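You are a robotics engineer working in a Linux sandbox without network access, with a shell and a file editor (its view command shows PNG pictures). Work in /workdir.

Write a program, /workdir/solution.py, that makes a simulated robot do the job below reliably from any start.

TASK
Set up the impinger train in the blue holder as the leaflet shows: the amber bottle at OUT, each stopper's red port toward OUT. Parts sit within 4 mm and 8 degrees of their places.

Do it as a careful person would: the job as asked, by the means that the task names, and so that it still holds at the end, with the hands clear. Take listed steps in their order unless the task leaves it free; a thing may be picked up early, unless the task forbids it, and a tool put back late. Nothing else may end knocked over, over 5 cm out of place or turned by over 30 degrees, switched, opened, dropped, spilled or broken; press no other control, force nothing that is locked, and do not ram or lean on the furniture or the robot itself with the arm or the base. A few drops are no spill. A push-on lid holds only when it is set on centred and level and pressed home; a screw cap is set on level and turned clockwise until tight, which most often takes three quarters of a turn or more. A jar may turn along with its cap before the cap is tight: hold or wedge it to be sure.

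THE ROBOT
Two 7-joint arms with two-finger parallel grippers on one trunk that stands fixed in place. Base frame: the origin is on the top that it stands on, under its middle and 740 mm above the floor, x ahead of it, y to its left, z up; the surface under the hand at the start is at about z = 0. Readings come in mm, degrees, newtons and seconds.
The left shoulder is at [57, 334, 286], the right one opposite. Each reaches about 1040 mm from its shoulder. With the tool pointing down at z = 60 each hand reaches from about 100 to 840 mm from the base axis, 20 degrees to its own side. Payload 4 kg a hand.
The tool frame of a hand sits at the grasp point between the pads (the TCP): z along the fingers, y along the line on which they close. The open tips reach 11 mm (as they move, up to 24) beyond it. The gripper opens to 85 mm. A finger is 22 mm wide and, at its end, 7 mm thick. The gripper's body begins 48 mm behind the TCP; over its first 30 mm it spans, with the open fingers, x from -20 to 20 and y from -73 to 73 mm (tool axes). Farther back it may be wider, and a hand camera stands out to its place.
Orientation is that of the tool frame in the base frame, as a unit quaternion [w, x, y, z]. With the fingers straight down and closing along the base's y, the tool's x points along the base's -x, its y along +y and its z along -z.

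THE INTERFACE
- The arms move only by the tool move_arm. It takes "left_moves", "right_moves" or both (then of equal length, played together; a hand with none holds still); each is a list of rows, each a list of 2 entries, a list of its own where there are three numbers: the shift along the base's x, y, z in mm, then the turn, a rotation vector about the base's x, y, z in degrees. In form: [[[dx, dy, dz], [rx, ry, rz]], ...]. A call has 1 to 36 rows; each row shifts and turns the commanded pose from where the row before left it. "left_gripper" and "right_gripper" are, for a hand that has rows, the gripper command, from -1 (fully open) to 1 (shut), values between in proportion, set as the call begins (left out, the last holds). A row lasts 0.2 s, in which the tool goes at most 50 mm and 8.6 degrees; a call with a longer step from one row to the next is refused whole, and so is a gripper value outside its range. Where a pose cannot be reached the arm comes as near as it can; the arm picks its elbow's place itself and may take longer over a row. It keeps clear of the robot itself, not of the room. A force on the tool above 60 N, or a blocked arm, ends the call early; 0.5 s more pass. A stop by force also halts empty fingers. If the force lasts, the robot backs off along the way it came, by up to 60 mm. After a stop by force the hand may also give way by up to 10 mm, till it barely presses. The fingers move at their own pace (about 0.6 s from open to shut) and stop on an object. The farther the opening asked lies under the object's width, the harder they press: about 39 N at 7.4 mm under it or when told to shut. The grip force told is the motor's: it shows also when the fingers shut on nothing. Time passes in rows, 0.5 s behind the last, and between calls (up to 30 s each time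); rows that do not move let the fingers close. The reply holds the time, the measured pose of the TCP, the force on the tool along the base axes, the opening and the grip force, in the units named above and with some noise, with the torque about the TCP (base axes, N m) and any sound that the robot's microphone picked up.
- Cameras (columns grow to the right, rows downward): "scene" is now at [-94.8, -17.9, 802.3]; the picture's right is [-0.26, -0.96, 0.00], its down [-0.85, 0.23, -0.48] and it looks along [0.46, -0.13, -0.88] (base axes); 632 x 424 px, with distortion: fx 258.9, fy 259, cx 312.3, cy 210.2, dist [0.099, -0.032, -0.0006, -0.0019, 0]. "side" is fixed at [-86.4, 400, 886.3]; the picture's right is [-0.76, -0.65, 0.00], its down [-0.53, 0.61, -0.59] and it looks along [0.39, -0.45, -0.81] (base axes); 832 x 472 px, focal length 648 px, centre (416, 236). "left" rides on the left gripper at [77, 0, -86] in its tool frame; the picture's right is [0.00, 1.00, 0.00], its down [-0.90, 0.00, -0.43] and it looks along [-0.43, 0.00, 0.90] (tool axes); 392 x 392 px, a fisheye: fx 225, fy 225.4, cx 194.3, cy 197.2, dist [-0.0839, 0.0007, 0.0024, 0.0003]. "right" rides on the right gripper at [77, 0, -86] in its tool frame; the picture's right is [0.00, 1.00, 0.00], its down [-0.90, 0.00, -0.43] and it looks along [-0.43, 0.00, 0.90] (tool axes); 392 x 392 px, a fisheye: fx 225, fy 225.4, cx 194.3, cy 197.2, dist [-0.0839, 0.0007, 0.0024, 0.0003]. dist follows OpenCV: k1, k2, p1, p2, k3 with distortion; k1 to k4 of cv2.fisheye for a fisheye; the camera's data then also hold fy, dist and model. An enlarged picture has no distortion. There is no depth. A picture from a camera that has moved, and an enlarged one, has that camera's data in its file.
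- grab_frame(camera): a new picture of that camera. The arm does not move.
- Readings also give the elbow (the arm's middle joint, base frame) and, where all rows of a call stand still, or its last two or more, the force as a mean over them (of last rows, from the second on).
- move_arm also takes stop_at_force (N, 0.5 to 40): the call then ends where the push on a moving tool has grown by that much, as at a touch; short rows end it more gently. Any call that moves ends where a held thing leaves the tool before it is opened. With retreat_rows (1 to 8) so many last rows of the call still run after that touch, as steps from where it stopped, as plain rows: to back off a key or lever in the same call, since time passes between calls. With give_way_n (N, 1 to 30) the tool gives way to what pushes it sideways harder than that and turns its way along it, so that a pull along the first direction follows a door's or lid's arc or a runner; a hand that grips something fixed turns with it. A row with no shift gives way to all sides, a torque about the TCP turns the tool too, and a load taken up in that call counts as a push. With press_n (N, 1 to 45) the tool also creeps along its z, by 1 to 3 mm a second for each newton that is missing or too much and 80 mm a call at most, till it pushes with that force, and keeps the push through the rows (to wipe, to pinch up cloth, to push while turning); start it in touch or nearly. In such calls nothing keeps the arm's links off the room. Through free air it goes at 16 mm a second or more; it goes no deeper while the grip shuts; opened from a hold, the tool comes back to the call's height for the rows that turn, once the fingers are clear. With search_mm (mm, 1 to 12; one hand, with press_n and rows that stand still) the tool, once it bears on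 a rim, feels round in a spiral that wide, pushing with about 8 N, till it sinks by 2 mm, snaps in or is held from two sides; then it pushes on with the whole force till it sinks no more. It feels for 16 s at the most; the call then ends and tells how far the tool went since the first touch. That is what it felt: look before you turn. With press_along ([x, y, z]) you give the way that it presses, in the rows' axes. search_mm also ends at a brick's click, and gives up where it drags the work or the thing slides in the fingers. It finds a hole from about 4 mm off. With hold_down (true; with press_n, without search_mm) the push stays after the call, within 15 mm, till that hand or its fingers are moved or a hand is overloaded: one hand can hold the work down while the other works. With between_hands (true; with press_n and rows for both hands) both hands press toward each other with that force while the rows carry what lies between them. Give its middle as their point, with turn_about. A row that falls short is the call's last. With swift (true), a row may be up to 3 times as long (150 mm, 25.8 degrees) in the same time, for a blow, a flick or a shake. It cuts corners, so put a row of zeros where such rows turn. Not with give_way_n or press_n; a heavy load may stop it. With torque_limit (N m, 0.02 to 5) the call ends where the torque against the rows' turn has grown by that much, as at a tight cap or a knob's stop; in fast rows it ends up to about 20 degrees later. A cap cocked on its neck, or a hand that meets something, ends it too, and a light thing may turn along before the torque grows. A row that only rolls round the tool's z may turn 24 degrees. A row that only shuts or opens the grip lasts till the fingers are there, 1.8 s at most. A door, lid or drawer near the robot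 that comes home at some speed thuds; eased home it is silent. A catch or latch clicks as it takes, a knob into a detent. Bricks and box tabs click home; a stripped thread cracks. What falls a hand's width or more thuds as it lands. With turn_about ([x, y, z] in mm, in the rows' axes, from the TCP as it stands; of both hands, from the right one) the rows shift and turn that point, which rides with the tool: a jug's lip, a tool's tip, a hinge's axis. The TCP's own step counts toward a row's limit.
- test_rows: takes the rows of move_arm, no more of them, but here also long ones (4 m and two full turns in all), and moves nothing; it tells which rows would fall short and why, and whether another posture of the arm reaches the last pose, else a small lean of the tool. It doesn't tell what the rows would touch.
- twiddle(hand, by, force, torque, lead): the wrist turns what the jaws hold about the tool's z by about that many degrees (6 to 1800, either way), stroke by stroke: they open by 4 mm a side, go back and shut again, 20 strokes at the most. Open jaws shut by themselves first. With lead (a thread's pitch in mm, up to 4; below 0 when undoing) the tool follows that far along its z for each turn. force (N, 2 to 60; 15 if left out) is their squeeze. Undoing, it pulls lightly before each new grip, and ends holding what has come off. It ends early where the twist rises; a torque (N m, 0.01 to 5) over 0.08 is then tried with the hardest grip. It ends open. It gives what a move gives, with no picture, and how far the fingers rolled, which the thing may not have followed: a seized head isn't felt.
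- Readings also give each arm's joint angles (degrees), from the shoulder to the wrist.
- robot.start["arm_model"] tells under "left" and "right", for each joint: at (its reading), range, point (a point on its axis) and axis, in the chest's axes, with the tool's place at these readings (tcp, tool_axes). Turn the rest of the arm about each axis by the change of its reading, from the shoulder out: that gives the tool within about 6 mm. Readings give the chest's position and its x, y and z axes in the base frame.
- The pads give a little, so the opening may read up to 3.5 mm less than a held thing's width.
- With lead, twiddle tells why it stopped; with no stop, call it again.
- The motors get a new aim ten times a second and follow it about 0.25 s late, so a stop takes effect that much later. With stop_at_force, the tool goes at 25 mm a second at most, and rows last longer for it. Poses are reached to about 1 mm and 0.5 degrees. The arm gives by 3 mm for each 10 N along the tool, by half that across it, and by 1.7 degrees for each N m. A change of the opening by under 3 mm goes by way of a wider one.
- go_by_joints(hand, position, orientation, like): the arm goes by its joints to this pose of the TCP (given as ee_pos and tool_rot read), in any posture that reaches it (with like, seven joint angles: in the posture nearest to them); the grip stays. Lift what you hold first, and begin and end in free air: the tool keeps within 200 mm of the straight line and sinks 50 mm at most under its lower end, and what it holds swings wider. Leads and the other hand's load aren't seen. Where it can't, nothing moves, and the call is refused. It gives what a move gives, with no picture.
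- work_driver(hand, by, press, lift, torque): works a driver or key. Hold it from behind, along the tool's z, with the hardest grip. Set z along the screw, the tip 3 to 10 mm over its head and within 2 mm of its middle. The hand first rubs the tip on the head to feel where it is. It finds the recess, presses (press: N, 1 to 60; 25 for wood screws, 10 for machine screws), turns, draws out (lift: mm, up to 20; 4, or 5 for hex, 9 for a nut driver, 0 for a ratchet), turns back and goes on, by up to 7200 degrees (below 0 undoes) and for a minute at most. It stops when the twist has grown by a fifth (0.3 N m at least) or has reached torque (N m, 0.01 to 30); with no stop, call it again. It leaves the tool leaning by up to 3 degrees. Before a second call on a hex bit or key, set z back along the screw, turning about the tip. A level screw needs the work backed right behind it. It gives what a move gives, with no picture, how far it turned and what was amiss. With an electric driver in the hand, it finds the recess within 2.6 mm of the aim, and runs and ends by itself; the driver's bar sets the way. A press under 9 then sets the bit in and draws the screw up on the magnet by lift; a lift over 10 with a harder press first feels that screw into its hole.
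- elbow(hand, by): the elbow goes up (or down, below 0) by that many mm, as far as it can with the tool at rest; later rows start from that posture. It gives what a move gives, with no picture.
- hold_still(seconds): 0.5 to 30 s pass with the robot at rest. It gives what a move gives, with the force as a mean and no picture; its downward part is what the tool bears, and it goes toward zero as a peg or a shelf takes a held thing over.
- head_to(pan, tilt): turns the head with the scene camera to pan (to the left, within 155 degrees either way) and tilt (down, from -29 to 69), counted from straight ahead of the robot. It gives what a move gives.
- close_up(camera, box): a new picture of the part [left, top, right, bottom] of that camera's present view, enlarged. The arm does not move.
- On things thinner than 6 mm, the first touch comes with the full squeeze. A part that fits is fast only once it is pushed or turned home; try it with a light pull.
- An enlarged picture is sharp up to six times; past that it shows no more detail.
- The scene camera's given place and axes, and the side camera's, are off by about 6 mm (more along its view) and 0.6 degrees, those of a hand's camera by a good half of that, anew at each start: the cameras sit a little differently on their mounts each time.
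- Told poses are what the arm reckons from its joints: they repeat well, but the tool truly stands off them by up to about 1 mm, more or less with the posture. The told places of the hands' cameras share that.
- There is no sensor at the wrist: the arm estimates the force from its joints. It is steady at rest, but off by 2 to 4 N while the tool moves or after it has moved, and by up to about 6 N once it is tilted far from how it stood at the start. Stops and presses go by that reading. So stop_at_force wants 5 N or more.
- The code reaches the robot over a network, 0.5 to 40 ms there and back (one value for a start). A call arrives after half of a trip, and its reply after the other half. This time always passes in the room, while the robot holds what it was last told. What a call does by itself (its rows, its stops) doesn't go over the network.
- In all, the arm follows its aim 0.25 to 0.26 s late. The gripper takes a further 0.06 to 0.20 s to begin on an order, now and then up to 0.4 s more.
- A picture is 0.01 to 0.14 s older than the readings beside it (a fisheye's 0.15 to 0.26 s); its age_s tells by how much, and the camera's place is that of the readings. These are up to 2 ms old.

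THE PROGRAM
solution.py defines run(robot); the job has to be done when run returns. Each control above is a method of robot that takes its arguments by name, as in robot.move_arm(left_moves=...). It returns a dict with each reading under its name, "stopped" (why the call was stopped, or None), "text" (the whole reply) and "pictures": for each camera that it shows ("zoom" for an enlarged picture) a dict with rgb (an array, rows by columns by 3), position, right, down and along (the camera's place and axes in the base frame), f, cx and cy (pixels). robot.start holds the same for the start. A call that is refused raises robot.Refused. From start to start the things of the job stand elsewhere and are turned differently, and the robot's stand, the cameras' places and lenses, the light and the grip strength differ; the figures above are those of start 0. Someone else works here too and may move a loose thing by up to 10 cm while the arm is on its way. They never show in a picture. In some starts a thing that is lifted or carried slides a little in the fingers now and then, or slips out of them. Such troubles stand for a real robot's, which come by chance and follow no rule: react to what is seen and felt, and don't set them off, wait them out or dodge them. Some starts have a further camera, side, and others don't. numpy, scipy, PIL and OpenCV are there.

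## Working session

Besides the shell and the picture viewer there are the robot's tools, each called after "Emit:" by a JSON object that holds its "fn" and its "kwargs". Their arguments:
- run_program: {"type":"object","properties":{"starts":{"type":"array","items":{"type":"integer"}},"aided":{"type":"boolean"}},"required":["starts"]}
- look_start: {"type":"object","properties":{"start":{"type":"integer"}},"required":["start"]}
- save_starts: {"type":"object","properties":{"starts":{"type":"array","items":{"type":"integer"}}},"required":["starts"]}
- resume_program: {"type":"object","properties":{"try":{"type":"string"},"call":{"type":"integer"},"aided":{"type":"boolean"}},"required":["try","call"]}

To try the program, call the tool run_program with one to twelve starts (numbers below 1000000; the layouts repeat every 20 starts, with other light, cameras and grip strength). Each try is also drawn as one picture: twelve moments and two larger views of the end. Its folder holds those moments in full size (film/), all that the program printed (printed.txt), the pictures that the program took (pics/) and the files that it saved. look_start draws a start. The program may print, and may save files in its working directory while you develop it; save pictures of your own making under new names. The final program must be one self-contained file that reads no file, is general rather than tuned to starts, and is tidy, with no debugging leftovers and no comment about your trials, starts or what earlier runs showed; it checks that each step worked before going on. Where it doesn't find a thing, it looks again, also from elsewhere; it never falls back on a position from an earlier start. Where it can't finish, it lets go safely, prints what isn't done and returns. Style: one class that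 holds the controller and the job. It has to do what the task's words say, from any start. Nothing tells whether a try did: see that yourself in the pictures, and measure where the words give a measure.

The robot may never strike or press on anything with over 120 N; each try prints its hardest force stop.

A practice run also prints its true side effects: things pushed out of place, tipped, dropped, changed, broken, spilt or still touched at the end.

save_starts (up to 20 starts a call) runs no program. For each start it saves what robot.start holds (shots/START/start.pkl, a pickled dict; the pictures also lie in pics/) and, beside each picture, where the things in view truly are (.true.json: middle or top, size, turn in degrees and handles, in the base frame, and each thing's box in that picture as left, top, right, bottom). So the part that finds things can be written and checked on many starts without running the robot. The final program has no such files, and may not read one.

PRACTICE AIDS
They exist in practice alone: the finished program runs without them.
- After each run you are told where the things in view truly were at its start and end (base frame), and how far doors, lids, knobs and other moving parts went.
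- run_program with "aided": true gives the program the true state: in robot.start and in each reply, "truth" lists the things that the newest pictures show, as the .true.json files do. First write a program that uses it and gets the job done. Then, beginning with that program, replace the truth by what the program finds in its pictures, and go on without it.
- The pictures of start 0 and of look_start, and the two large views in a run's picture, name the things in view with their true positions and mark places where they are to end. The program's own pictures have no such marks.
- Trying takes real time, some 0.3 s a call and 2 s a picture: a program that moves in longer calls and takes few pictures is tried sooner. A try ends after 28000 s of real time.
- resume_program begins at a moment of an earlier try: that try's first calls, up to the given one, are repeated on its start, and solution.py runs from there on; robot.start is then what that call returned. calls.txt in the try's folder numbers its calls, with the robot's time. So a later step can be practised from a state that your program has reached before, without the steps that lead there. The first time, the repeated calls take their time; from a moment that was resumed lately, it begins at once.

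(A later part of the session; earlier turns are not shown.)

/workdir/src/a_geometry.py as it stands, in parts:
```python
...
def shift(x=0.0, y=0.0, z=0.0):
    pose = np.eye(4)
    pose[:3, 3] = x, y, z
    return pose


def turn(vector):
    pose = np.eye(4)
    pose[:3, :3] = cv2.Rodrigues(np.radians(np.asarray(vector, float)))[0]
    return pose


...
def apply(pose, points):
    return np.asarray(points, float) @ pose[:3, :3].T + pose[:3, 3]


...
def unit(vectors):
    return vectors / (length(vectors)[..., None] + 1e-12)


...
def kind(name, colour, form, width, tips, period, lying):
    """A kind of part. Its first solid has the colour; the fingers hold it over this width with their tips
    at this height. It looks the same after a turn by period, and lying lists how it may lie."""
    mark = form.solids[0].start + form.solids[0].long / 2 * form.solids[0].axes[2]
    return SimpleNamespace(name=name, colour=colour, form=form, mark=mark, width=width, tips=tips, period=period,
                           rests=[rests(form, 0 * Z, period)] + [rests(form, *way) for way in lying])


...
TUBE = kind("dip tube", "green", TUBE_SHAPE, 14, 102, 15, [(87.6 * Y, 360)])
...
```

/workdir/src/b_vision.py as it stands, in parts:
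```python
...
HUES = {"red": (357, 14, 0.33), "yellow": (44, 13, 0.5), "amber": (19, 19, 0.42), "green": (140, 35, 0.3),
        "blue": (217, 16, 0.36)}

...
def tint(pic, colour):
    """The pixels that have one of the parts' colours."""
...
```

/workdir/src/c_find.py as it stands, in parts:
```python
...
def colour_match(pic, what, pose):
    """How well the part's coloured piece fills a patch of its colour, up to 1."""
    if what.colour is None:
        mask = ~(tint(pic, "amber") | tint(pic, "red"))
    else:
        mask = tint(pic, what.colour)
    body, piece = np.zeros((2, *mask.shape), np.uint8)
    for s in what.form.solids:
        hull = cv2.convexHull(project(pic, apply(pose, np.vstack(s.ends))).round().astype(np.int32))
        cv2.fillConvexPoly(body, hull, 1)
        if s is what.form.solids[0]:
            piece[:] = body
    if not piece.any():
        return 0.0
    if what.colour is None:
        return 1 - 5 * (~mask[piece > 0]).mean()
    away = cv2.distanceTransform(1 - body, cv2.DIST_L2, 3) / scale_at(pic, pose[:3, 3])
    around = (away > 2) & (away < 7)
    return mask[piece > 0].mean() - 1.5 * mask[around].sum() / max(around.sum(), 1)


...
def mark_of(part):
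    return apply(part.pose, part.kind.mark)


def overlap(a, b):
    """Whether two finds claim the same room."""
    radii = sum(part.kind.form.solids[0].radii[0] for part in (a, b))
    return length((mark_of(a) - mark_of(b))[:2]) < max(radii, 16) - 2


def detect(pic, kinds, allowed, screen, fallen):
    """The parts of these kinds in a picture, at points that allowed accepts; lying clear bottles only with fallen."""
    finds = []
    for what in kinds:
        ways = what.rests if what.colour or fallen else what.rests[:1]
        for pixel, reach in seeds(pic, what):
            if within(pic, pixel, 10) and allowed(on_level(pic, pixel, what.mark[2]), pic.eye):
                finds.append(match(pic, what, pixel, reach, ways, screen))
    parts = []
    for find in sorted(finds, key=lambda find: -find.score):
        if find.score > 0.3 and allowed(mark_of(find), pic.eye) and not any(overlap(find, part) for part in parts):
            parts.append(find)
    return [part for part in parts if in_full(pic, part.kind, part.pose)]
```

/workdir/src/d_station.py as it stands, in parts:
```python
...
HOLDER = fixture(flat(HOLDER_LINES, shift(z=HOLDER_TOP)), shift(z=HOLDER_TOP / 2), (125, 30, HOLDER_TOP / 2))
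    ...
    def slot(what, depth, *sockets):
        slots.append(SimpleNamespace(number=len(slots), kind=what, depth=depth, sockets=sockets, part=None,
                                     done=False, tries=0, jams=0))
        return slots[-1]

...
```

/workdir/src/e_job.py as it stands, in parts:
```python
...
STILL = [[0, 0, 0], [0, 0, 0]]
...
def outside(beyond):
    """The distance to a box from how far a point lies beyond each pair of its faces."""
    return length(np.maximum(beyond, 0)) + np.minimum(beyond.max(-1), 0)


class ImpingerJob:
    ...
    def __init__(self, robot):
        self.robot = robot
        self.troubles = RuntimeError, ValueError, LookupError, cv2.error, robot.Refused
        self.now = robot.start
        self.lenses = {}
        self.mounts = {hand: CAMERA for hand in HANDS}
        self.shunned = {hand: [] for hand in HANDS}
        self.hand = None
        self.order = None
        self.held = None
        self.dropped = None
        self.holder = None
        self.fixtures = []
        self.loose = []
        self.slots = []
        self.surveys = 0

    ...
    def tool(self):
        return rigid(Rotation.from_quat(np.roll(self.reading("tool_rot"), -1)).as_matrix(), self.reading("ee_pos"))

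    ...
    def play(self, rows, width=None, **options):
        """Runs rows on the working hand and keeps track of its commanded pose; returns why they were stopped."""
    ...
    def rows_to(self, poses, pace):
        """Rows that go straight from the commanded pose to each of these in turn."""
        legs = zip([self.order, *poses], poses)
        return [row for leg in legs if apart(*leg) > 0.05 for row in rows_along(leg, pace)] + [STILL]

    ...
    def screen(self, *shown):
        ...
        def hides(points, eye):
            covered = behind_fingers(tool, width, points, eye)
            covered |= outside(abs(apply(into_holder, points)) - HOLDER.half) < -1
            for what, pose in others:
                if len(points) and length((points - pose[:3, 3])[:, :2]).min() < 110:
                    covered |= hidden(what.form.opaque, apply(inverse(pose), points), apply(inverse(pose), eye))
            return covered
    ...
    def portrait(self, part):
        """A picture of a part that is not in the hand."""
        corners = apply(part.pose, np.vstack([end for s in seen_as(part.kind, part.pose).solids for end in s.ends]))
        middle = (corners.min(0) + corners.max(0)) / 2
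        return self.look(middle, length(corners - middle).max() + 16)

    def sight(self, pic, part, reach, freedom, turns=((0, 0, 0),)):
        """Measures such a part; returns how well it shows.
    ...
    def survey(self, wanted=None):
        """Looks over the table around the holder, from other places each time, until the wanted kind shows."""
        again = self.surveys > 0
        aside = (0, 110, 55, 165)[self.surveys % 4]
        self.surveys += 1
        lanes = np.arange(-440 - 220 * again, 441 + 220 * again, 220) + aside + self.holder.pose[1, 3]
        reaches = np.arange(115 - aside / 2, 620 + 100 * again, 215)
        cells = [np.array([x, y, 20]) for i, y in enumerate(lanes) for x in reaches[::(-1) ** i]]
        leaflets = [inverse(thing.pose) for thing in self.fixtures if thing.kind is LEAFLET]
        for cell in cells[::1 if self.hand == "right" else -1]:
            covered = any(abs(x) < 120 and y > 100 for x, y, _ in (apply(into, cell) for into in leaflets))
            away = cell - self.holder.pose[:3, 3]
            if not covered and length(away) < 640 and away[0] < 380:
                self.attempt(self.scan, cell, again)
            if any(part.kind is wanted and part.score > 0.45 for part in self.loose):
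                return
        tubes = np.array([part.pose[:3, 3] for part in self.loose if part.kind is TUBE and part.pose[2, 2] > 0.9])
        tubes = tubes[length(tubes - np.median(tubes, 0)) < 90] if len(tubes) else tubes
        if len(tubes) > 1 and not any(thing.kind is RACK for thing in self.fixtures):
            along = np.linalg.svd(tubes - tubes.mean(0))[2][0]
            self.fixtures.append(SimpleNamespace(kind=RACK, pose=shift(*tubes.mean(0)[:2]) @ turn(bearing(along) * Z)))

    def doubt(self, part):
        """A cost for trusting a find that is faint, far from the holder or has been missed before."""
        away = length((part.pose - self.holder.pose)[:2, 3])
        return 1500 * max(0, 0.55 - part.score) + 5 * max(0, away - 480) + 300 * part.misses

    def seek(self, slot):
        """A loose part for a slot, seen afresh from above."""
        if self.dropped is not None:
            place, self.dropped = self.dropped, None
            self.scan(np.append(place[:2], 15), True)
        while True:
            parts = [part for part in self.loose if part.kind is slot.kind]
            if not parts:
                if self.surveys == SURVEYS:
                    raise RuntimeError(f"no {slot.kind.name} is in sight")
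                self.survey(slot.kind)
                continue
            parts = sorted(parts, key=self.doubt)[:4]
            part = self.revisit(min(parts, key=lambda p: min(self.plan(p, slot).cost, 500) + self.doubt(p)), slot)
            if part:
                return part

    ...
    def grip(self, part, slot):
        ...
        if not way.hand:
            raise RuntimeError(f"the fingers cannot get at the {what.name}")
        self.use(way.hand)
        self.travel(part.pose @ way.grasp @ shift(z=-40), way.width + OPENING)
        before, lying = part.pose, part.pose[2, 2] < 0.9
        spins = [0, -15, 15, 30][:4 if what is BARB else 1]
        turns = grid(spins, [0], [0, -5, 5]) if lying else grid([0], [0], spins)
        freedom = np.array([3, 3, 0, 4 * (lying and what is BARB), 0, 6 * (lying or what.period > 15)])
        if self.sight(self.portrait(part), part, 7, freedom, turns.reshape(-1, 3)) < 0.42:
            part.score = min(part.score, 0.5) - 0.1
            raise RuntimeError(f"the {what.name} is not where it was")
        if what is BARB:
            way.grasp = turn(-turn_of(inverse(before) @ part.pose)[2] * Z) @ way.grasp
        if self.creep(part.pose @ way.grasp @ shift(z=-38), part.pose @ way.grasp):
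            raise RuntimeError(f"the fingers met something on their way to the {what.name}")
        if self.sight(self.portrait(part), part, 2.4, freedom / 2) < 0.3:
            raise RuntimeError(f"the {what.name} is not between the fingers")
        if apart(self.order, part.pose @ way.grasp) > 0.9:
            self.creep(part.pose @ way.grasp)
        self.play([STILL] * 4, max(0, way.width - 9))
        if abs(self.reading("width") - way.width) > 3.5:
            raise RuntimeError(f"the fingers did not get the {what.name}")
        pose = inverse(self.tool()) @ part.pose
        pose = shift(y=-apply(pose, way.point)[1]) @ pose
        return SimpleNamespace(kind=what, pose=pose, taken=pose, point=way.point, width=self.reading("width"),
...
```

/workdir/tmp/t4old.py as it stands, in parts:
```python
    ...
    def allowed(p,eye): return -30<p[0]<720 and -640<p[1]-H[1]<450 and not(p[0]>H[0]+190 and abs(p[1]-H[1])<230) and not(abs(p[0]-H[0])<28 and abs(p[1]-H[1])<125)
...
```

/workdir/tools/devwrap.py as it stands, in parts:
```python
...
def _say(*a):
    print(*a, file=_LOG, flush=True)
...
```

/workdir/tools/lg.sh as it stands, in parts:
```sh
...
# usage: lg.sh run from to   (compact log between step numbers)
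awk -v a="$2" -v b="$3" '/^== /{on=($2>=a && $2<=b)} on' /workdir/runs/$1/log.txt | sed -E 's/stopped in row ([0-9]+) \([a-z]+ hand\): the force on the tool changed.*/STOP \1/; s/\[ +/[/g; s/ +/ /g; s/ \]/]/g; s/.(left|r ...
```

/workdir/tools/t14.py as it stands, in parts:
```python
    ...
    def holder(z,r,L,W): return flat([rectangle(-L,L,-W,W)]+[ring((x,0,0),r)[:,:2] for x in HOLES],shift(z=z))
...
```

```bash
cd /workdir; cp -r src src_v4; python - <<'E'
import re
def sub(f,a,b,n=1):
    s=open(f).read(); assert s.count(a)>=1,(f,a); assert n!=1 or s.count(a)==1,(f,a,s.count(a)); open(f,'w').write(s.replace(a,b))
J='src/e_job.py'; F='src/c_find.py'; V='src/b_vision.py'
sub(V,'''        "blue": (217, 16, 0.36)}''','''        "blue": (217, 16, 0.36), "purple": (280, 30, 0.25)}''')
sub(F,'''        mask = ~(tint(pic, "amber") | tint(pic, "red"))''','''        mask = ~np.any([tint(pic, colour) for colour in ("amber", "red", "green", "purple")], 0)''')
sub(F,'''        if find.score > 0.3 and allowed(mark_of(find), pic.eye) and not any(overlap(find, part) for part in parts):
            parts.append(find)''','''        shows = find.score > (0.3 if find.kind.colour else 0.44) and allowed(mark_of(find), pic.eye)
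        if shows and not any(overlap(find, part) for part in parts):
            parts.append(find)''')
sub(J,'''            covered |= outside(abs(apply(into_holder, points)) - HOLDER.half) < -1
''','''            ahead = points[:, None] + unit(eye - points)[:, None] * np.arange(0, 70, 4)[:, None]
            covered |= (abs(apply(into_holder, ahead)) < HOLDER.half - 1).all(-1).any(1)
''')
sub(J,'''        if self.sight(self.portrait(part), part, 7, freedom, turns.reshape(-1, 3)) < 0.42:
            part.score = min(part.score, 0.5) - 0.1
''','''        if self.sight(self.portrait(part), part, 7, freedom, turns.reshape(-1, 3)) < 0.35:
            self.lost = mark_of(part)
''')
sub(J,'''freedom / 2) < 0.3:
''','''freedom / 2) < 0.28:
            self.lost = mark_of(part)
''')
sub(J,'self.dropped','self.lost',0)
sub(J,'''            parts = [part for part in self.loose if part.kind is slot.kind]
''','''            parts = [part for part in self.loose if part.kind is slot.kind and part.misses < 3 * self.surveys]
''')
sub(J,'''            if any(part.kind is wanted and part.score > 0.45 for part in self.loose):''','''            if any(part.kind is wanted and part.score > 0.5 and not part.misses for part in self.loose):''')
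sub(J,'+ 300 * part.misses','+ 150 * part.misses')
E
grep -n "lost" src/e_job.py; sed -n 1,40p tools/t26.py; cat tools/t25.py | head -40
```

```text
39:        self.lost = None
77:            name, self.held, self.lost = self.held.kind.name, None, self.tool()[:3, 3]
447:        if self.lost is not None:
448:            place, self.lost = self.lost, None
574:            self.lost = mark_of(part)
581:            self.lost = mark_of(part)
751:            slot.done, self.lost = False, self.target(slot)[:3, 3]
# replay detection of filter and barb on recorded note pictures
exec(open('tools/t18.py').read().rsplit('if __name__',1)[0])
tt=0
for run in sys.argv[1:]:
    D=dev(run); s=int(run.split('start')[1]); calls={c[0]:c for c in D['calls']}; res=[]
    for f in D['fits']:
        if f['name']!='note': continue
        n=f['n'][0]; pic=picof(run,n); j=mock(run,n); j.tool=lambda f=f:f['tool']; j.reading=lambda name,f=f:f['width']
        gaps, fingers = j.obstacles(j.loose), j.screen()
        def in_sight(point, eye):
            ray = point + np.arange(2, min(eye[2] - point[2], 260), 6)[:, None] * (eye - point) / (eye - point)[2]
            return (length((point - j.holder.pose[:3, 3])[:2]) < 700 and not fingers(point[None], eye)[0] and gaps(np.eye(4)[None], np.pad(ray, ((0, 0), (0, 1))))[0] > 0)
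        t0=time.time(); F=detect(pic,[FILTER,BARB,BEND],in_sight,fingers,False); tt+=time.time()-t0
        sh=lambda L:' '.join(f"{a.split()[1][:4]}{'' if p[2,2]>.9 else '_L'}({p[0,3]:.0f},{p[1,3]:.0f}):{s*100:.0f}" for a,p,s in L if a in('inlet filter','hose barb'))
        new=sh([(p.kind.name,p.pose,p.score) for p in F]); old=sh(f['finds'])
        if new or old: res.append(f"{n}: {old} => {new}")
    print(run,[t['centre'][:2] for t in truth0(s) if 'filter' in t['name']],round(tt)); print('   '+' | '.join(res))
exec(open('tools/fv.py').read().split("if __name__")[0])
from collections import defaultdict
def sight(pic,f,what,pose,reach,freedom,turns):
    part=SimpleNamespace(kind=what,pose=pose)
    level = shift(*mark_of(part)) @ turn(bearing(pose[:3, 2]) * Z)
    guesses = [level @ turn(t) @ inverse(level) @ pose for t in turns]
    return locate(pic, seen_as(what,pose), guesses, inverse(pose)@level, (reach, reach, 0), freedom, screen_of(f))
S=defaultdict(list)
T=np.unique(5 * grid([-1, 0, 1], [-1, 0, 1], [0]).reshape(-1, 3), axis=0)
for run in sys.argv[1:]:
    for f in dev(run)['fits']:
        if f['name']=='note': continue
        n=f['n'][-1]
        if f['who']=='shows_seated':
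            pic=picof(run,n); what=KN.get(f['name']) or {'head':TUBE,'fitted':FITTED}[f['name']]
            if what.name in ('glass bend','inlet filter','hose barb'):
                p,s=sight(pic,f,what,f['guess'],3.6,[1.5,1.5,0,1.25,1.25,4*(what.period>15)],T)
                S[what.name].append((s,colour_match(pic,what,p),angle_between(p[:3,2],Z)))
                if what is BARB: print(run,n,f"{f['score']:.2f} -> {s:.2f} colour {colour_match(pic,what,p):.2f} tilt {angle_between(p[:3,2],Z):.1f}")
            else:
                S[what.name].append((f['score'],colour_match(pic,what,f['pose']),0))
                if what is TUBE and int(f['step'].split()[0]) in (8,11):
                    for w,dx in ((FILTER,0),(BARB,17)):
                        g=placed(f['holder'],f['pose'][:3,3]+dx*f['holder'][:3,0]); g[2,3]=122
                        p,s=sight(pic,f,w,g,3.6,[1.5,1.5,0,1.25,1.25,4*(w.period>15)],T); S['no '+w.name].append((s,colour_match(pic,w,p),0))
        if f['who']=='grip' and f['name']=='hose barb' and f['reach'][0]==7:
            pic=picof(run,n); lying=f['guess'][2,2]<.9; spins=[0,-15,15,30]; g=f['guess'].copy(); g[2,3]=7.8*lying
            turns = grid(spins, [0], [0, -5, 5]) if lying else grid([0], [0], spins)
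            p,s=sight(pic,f,BARB,g,7,[3,3,0,4*lying,0,6],turns.reshape(-1,3))
            print(run,n,'grip',lying,f"{f['score']:.2f} -> {s:.2f}",turn_of(inverse(g)@p),(p-g)[:3,3])
for k in S: print(k,len(S[k]),np.percentile(S[k],[0,5,50,95,100],axis=0).T.round(2).tolist())
```

```bash
cd /workdir; cat tmp/exp.py; cat tools/build.sh; grep -B2 -H "left the fingers" runs/*/log.txt | sed -E 's/\[ +/[/g; s/ +/ /g; s/runs\///; s/\/log.txt//' | cut -c1-150
```

```text
CASES=[('009_start1', 58, 'left', [195.3, -175.5, 256.3], [0.002, -0.002, 1.0, 0.003], [42.6, 52.2, -78.0, 71.4, 50.8, 92.6, 69.1]), ('009_start1', 199, 'right', [285.4, 59.9, 266.9], [0.0, -0.131, 0.991, 0.001], [19.5, 39.3, -72.6, 86.1, 37.5, 82.1, 101.6]), ('009_start1', 284, 'right', [315.5, -204.6, 207.3], [-0.001, 0.709, -0.705, -0.001], [89.4, 7.4, 71.2, 123.9, -8.8, 54.0, -102.9]), ('009_start1', 319, 'right', [203.9, -696.8, 339.9], [0.0, -0.638, 0.77, 0.001], [56.5, -25.8, 100.8, 89.0, 25.3, 86.4, -57.0]), ('009_start10', 2, 'right', [377.0, -262.5, 400.5], [0.001, 0.0, 1.0, 0.001], [120.8, -28.5, 71.9, 89.6, 27.3, 98.8, 133.4]), ('009_start13', 359, 'right', [290.2, -70.4, 312.4], [0.0, 0.911, 0.412, -0.003], [-73.7, -20.8, -97.5, 97.5, -20.9, 80.7, 27.9]), ('009_start13', 361, 'right', [289.8, -69.8, 341.1], [0.0, 0.911, 0.412, -0.001], [-72.3, -19.5, -96.0, 93.3, -19.5, 85.1, 26.3]), ('009_start14', 41, 'right', [315.9, -75.0, 312.2], [-0.002, 0.924, 0.383, -0.001], [-79.8, -24.5, -96.3, 95.6, -24.7, 82.5, 31.4]), ('009_start14', 60, 'left', [317.4, 84.8, 257.2], [0.0, 0.002, 1.0, 0.002], [-8.2, 23.4, -70.5, 103.9, 23.6, 69.7, 110.9]), ('009_start14', 261, 'left', [300.4, 620.3, 420.1], [0.002, 0.939, -0.344, 0.0], [-100.5, 25.2, -81.6, 74.5, 25.1, 100.7, 64.9]), ('009_start15', 1, 'left', [453.2,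 300.2, 399.9], [0.001, 0.0, 1.0, 0.0], [-41.3, 23.5, -71.6, 75.7, 22.4, 95.9, 153.7]), ('009_start15', 39, 'right', [145.1, -61.7, 312.2], [-0.002, 0.498, 0.867, -0.001], [-22.7, -16.3, -73.8, 107.0, -16.1, 78.3, 73.2]), ('009_start15', 41, 'right', [316.9, -25.1, 312.5], [-0.002, 0.906, 0.424, -0.001], [-81.0, -34.9, -91.4, 89.4, -35.1, 89.8, 39.7]), ('009_start15', 355, 'right', [302.1, -3.8, 227.1], [0.001, 0.894, 0.448, 0.002], [8.6, 35.8, -71.6, 99.1, 36.0, 71.9, -35.6]), ('009_start16', 2, 'right', [407.8, -212.6, 400.3], [0.001, 0.0, 1.0, 0.0], [-33.5, 19.3, -74.1, 80.1, 18.6, 94.1, 141.8]), ('009_start16', 410, 'left', [343.2, 172.9, 239.4], [-0.002, -0.37, 0.929, -0.003], [-29.6, 21.7, -75.6, 111.2, 23.0, 64.8, 81.5]), ('009_start16', 412, 'left', [342.7, 173.0, 339.7], [-0.001, -0.371, 0.929, -0.002], [-39.5, 15.5, -84.4, 97.1, 15.4, 81.5, 89.6]), ('009_start18', 41, 'right', [316.4, -72.5, 311.5], [0.002, 0.923, 0.384, 0.0], [-79.2, -26.4, -94.1, 95.3, -26.3, 83.4, 33.1]), ('009_start18', 60, 'left', [356.3, 92.3, 257.5], [0.0, -0.001, 1.0, -0.001], [-9.8, 27.7, -70.3, 100.1, 27.3, 71.8, 112.7]), ('009_start18', 280, 'right', [264.7, -97.6, 289.6], [0.004, 0.707, -0.707, 0.001], [127.8, 17.5, 99.9, 109.4, -17.6, 74.8, -112.6]), ('009_start18', 282, 'right', [264.1, -143.1, 250.2], [-0.003, -0.707, 0.707, -0.001], [130.9, 15.1, 106.0, 119.4, -15.7, 66.0, -107.7]), ('009_start18', 288, 'right', [264.3, -142.0, 340.0], [0.002, 0.707, -0.707, 0.004], [141.0, 17.7, 121.6, 105.9, -14.6, 83.8, -106.6]), ('009_start18', 350, 'right', [34.6, -535.3, 311.7], [0.0, -0.664, 0.748, 0.0], [10.1, 26.8, 140.6, 118.3, -16.8, 83.3, 38.9]), ('009_start19', 39, 'right', [145.7, -63.6, 311.7], [0.0, 0.499, 0.867, 0.002], [-22.2, -17.4, -72.2, 107.5, -16.9, 78.3, 74.5]), ('009_start19',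 41, 'right', [317.6, -26.4, 311.8], [0.001, 0.908, 0.419, -0.002], [-81.2, -35.2, -91.4, 89.3, -35.0, 90.1, 39.3]), ('009_start3', 628, 'right', [237.4, -40.6, 312.1], [-0.001, 0.872, 0.489, -0.002], [-60.8, -31.4, -81.4, 98.8, -31.0, 87.2, 41.1]), ('009_start3', 630, 'right', [237.1, -40.9, 340.1], [0.0, 0.872, 0.489, -0.001], [-59.9, -29.9, -79.9, 94.6, -29.4, 91.2, 39.4]), ('009_start5', 49, 'right', [146.1, -42.7, 312.1], [0.0, 0.495, 0.869, 0.0], [1.3, 26.4, -100.2, 104.5, 26.3, 81.5, 13.9]), ('009_start8', 381, 'right', [460.3, -239.1, 245.5], [-0.001, 0.714, -0.7, 0.0], [61.2, 30.5, 74.1, 99.4, -30.6, 73.8, -69.0]), ('009_start8', 448, 'right', [312.4, -189.2, 312.0], [0.001, 0.968, 0.251, -0.001], [-54.3, -1.7, -79.4, 105.9, -1.7, 74.6, 4.5])]
def run(robot):
    j=ImpingerJob(robot)
    for hand in HANDS:
        j.switch_to(hand); j.rise(400-j.order[2,3],40)
    for hand in HANDS:
        j.switch_to(hand); j.by_joints(j.parking())
    for name,n,hand,pos,rot,q in CASES:
        try:
            j.use(hand)
            pos=[pos[0],pos[1],max(pos[2],330)]
            P=rigid(Rotation.from_quat(np.roll(rot,-1)).as_matrix(),pos)
            j.travel(P)
            j.call('go_by_joints',hand=hand,position=pos,orientation=list(rot),like=list(q)); j.order=j.tool()
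            q0=np.round(j.reading('joint angles')); n0=j.n
            goal=shift(315,-310*(hand=='right')+100*(hand=='left'),340)@turn(-90*Z)@OUTWARD
            j.untwist(goal); q1=np.round(j.reading('joint angles')); n1=j.n
            j.travel(goal)
            _print0(name,n,hand,q0,n1-n0,q1,np.round(j.reading('joint angles')))
        except Exception as e: _print0(name,n,'X',repr(e)[:80])
#!/bin/bash
cd /workdir
cat src/*.py > solution.py
if [ "$1" != final ]; then cat tools/devwrap.py >> solution.py; fi
if [ -n "$2" ]; then cat "$2" >> solution.py; fi
python3 -c "import solution" && wc -l solution.py
008_start2-82 t188 r move 4 [0 0 0] {'right_gripper': 0.36} -> [240.9 302. 87.4] F [0.1 0.5 -0.8] w 35.7 34.2 
008_start2-83 t190 r move 6 [0. 0. 40.] -> [241. 302. 127.3] F [-0.7 -0.5 1.9] w 29.9 0.1 stopped in row 6 (right hand): the held thing left the tool;
008_start2: !! the clear bottle left the fingers
--
009_start1-251 t593 r move 4 [0 0 0] {'right_gripper': 0.88} -> [406. 59.4 132.3] F [-0.6 0.1 0.7] w 13.6 17.7 
009_start1-252 t595 r move 14 [0. 0. 135.] -> [406.1 59.3 189.9] F [-1.1 0.4 0.9] w 5.2 0.1 stopped in row 7 (right hand): the held thing left the too
009_start1: !! the dip tube left the fingers
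--
009_start8-136 t318 l move 6 [0. 0. 40.] -> [479.6 342.5 75.1] F [-0.8 -1.5 -1.4] w 37.5 20.7 
009_start8-137 t319 l move 19 [-246.7 -150.5 101.3] -> [477.3 337.4 185.3] F [-0.1 -2.4 0.4] w 29.2 0.0 stopped in row 7 (left hand): the held thing l
009_start8: !! the stopper left the fingers
--
011_start11-380 t890 l move 4 [0 0 0] {'left_gripper': 0.84} -> [259.1 -312.9 39.6] F [-1.8 2.3 2.3] w 15.5 29.3 
011_start11-381 t892 l move 6 [0. 0. 40.] -> [259. -312.4 80. ] F [-0.1 0.3 -4. ] w 6.3 0.0 
011_start11: !! the hose barb left the fingers
--
011_start22-135 t315 l move 4 [0 0 0] {'left_gripper': 0.32} -> [426.6 295. 34.7] F [-1.5 0.8 1.2] w 37.6 19.9 
011_start22-136 t317 l move 6 [0. 0. 40.] -> [426.7 295.2 74.9] F [-2.4 1.1 -0.5] w 26.9 0.0 
011_start22: !! the stopper left the fingers
```

```bash
cd /workdir; cp tmp/exp.py tmp/exp_untwist.py; cat > tmp/exp.py <<'E'

_Dev = ImpingerJob
class ImpingerJob(_Dev):
    def __init__(self, robot):
        super().__init__(robot)
        self.rng = np.random.default_rng(int(abs(sum(robot.start['left_ee_pos']) + sum(robot.start['right_ee_pos'])) * 10))
        r = self.rng
        self.drops = {int(r.integers(0, 4)), int(r.integers(4, 8)), int(r.integers(8, 12)), int(r.integers(12, 17))}
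        _say('DROPS', self.drops)
    def pick_up(self, part, slot):
        super().pick_up(part, slot)
        if slot.number in self.drops and 'fill' in self.step:
            self.drops.discard(slot.number); r = self.rng
            if slot.kind is TUBE:
                goal = shift(*(unit((self.holder.pose - self.order)[:3, 3] * [1, 1, 0]) * r.uniform(10, 110))) @ self.order
            else:
                goal = shift(z=r.uniform(0, 25 if slot.number < 4 else 80)) @ self.order @ turn((25 if slot.number < 4 else 12) * r.choice([-1, 1]) * Y)
            self.play(self.rows_to([goal], 15))
            held, self.held = self.held, None
            self.play([STILL] * 4, held.width + 14)
            self.lost = self.tool()[:3, 3]
            raise RuntimeError(f'TEST drop of {slot.kind.name} at {self.lost}')
E
tools/build.sh dev tmp/exp.py; rm -f log.txt
```

```text
1710 solution.py
```

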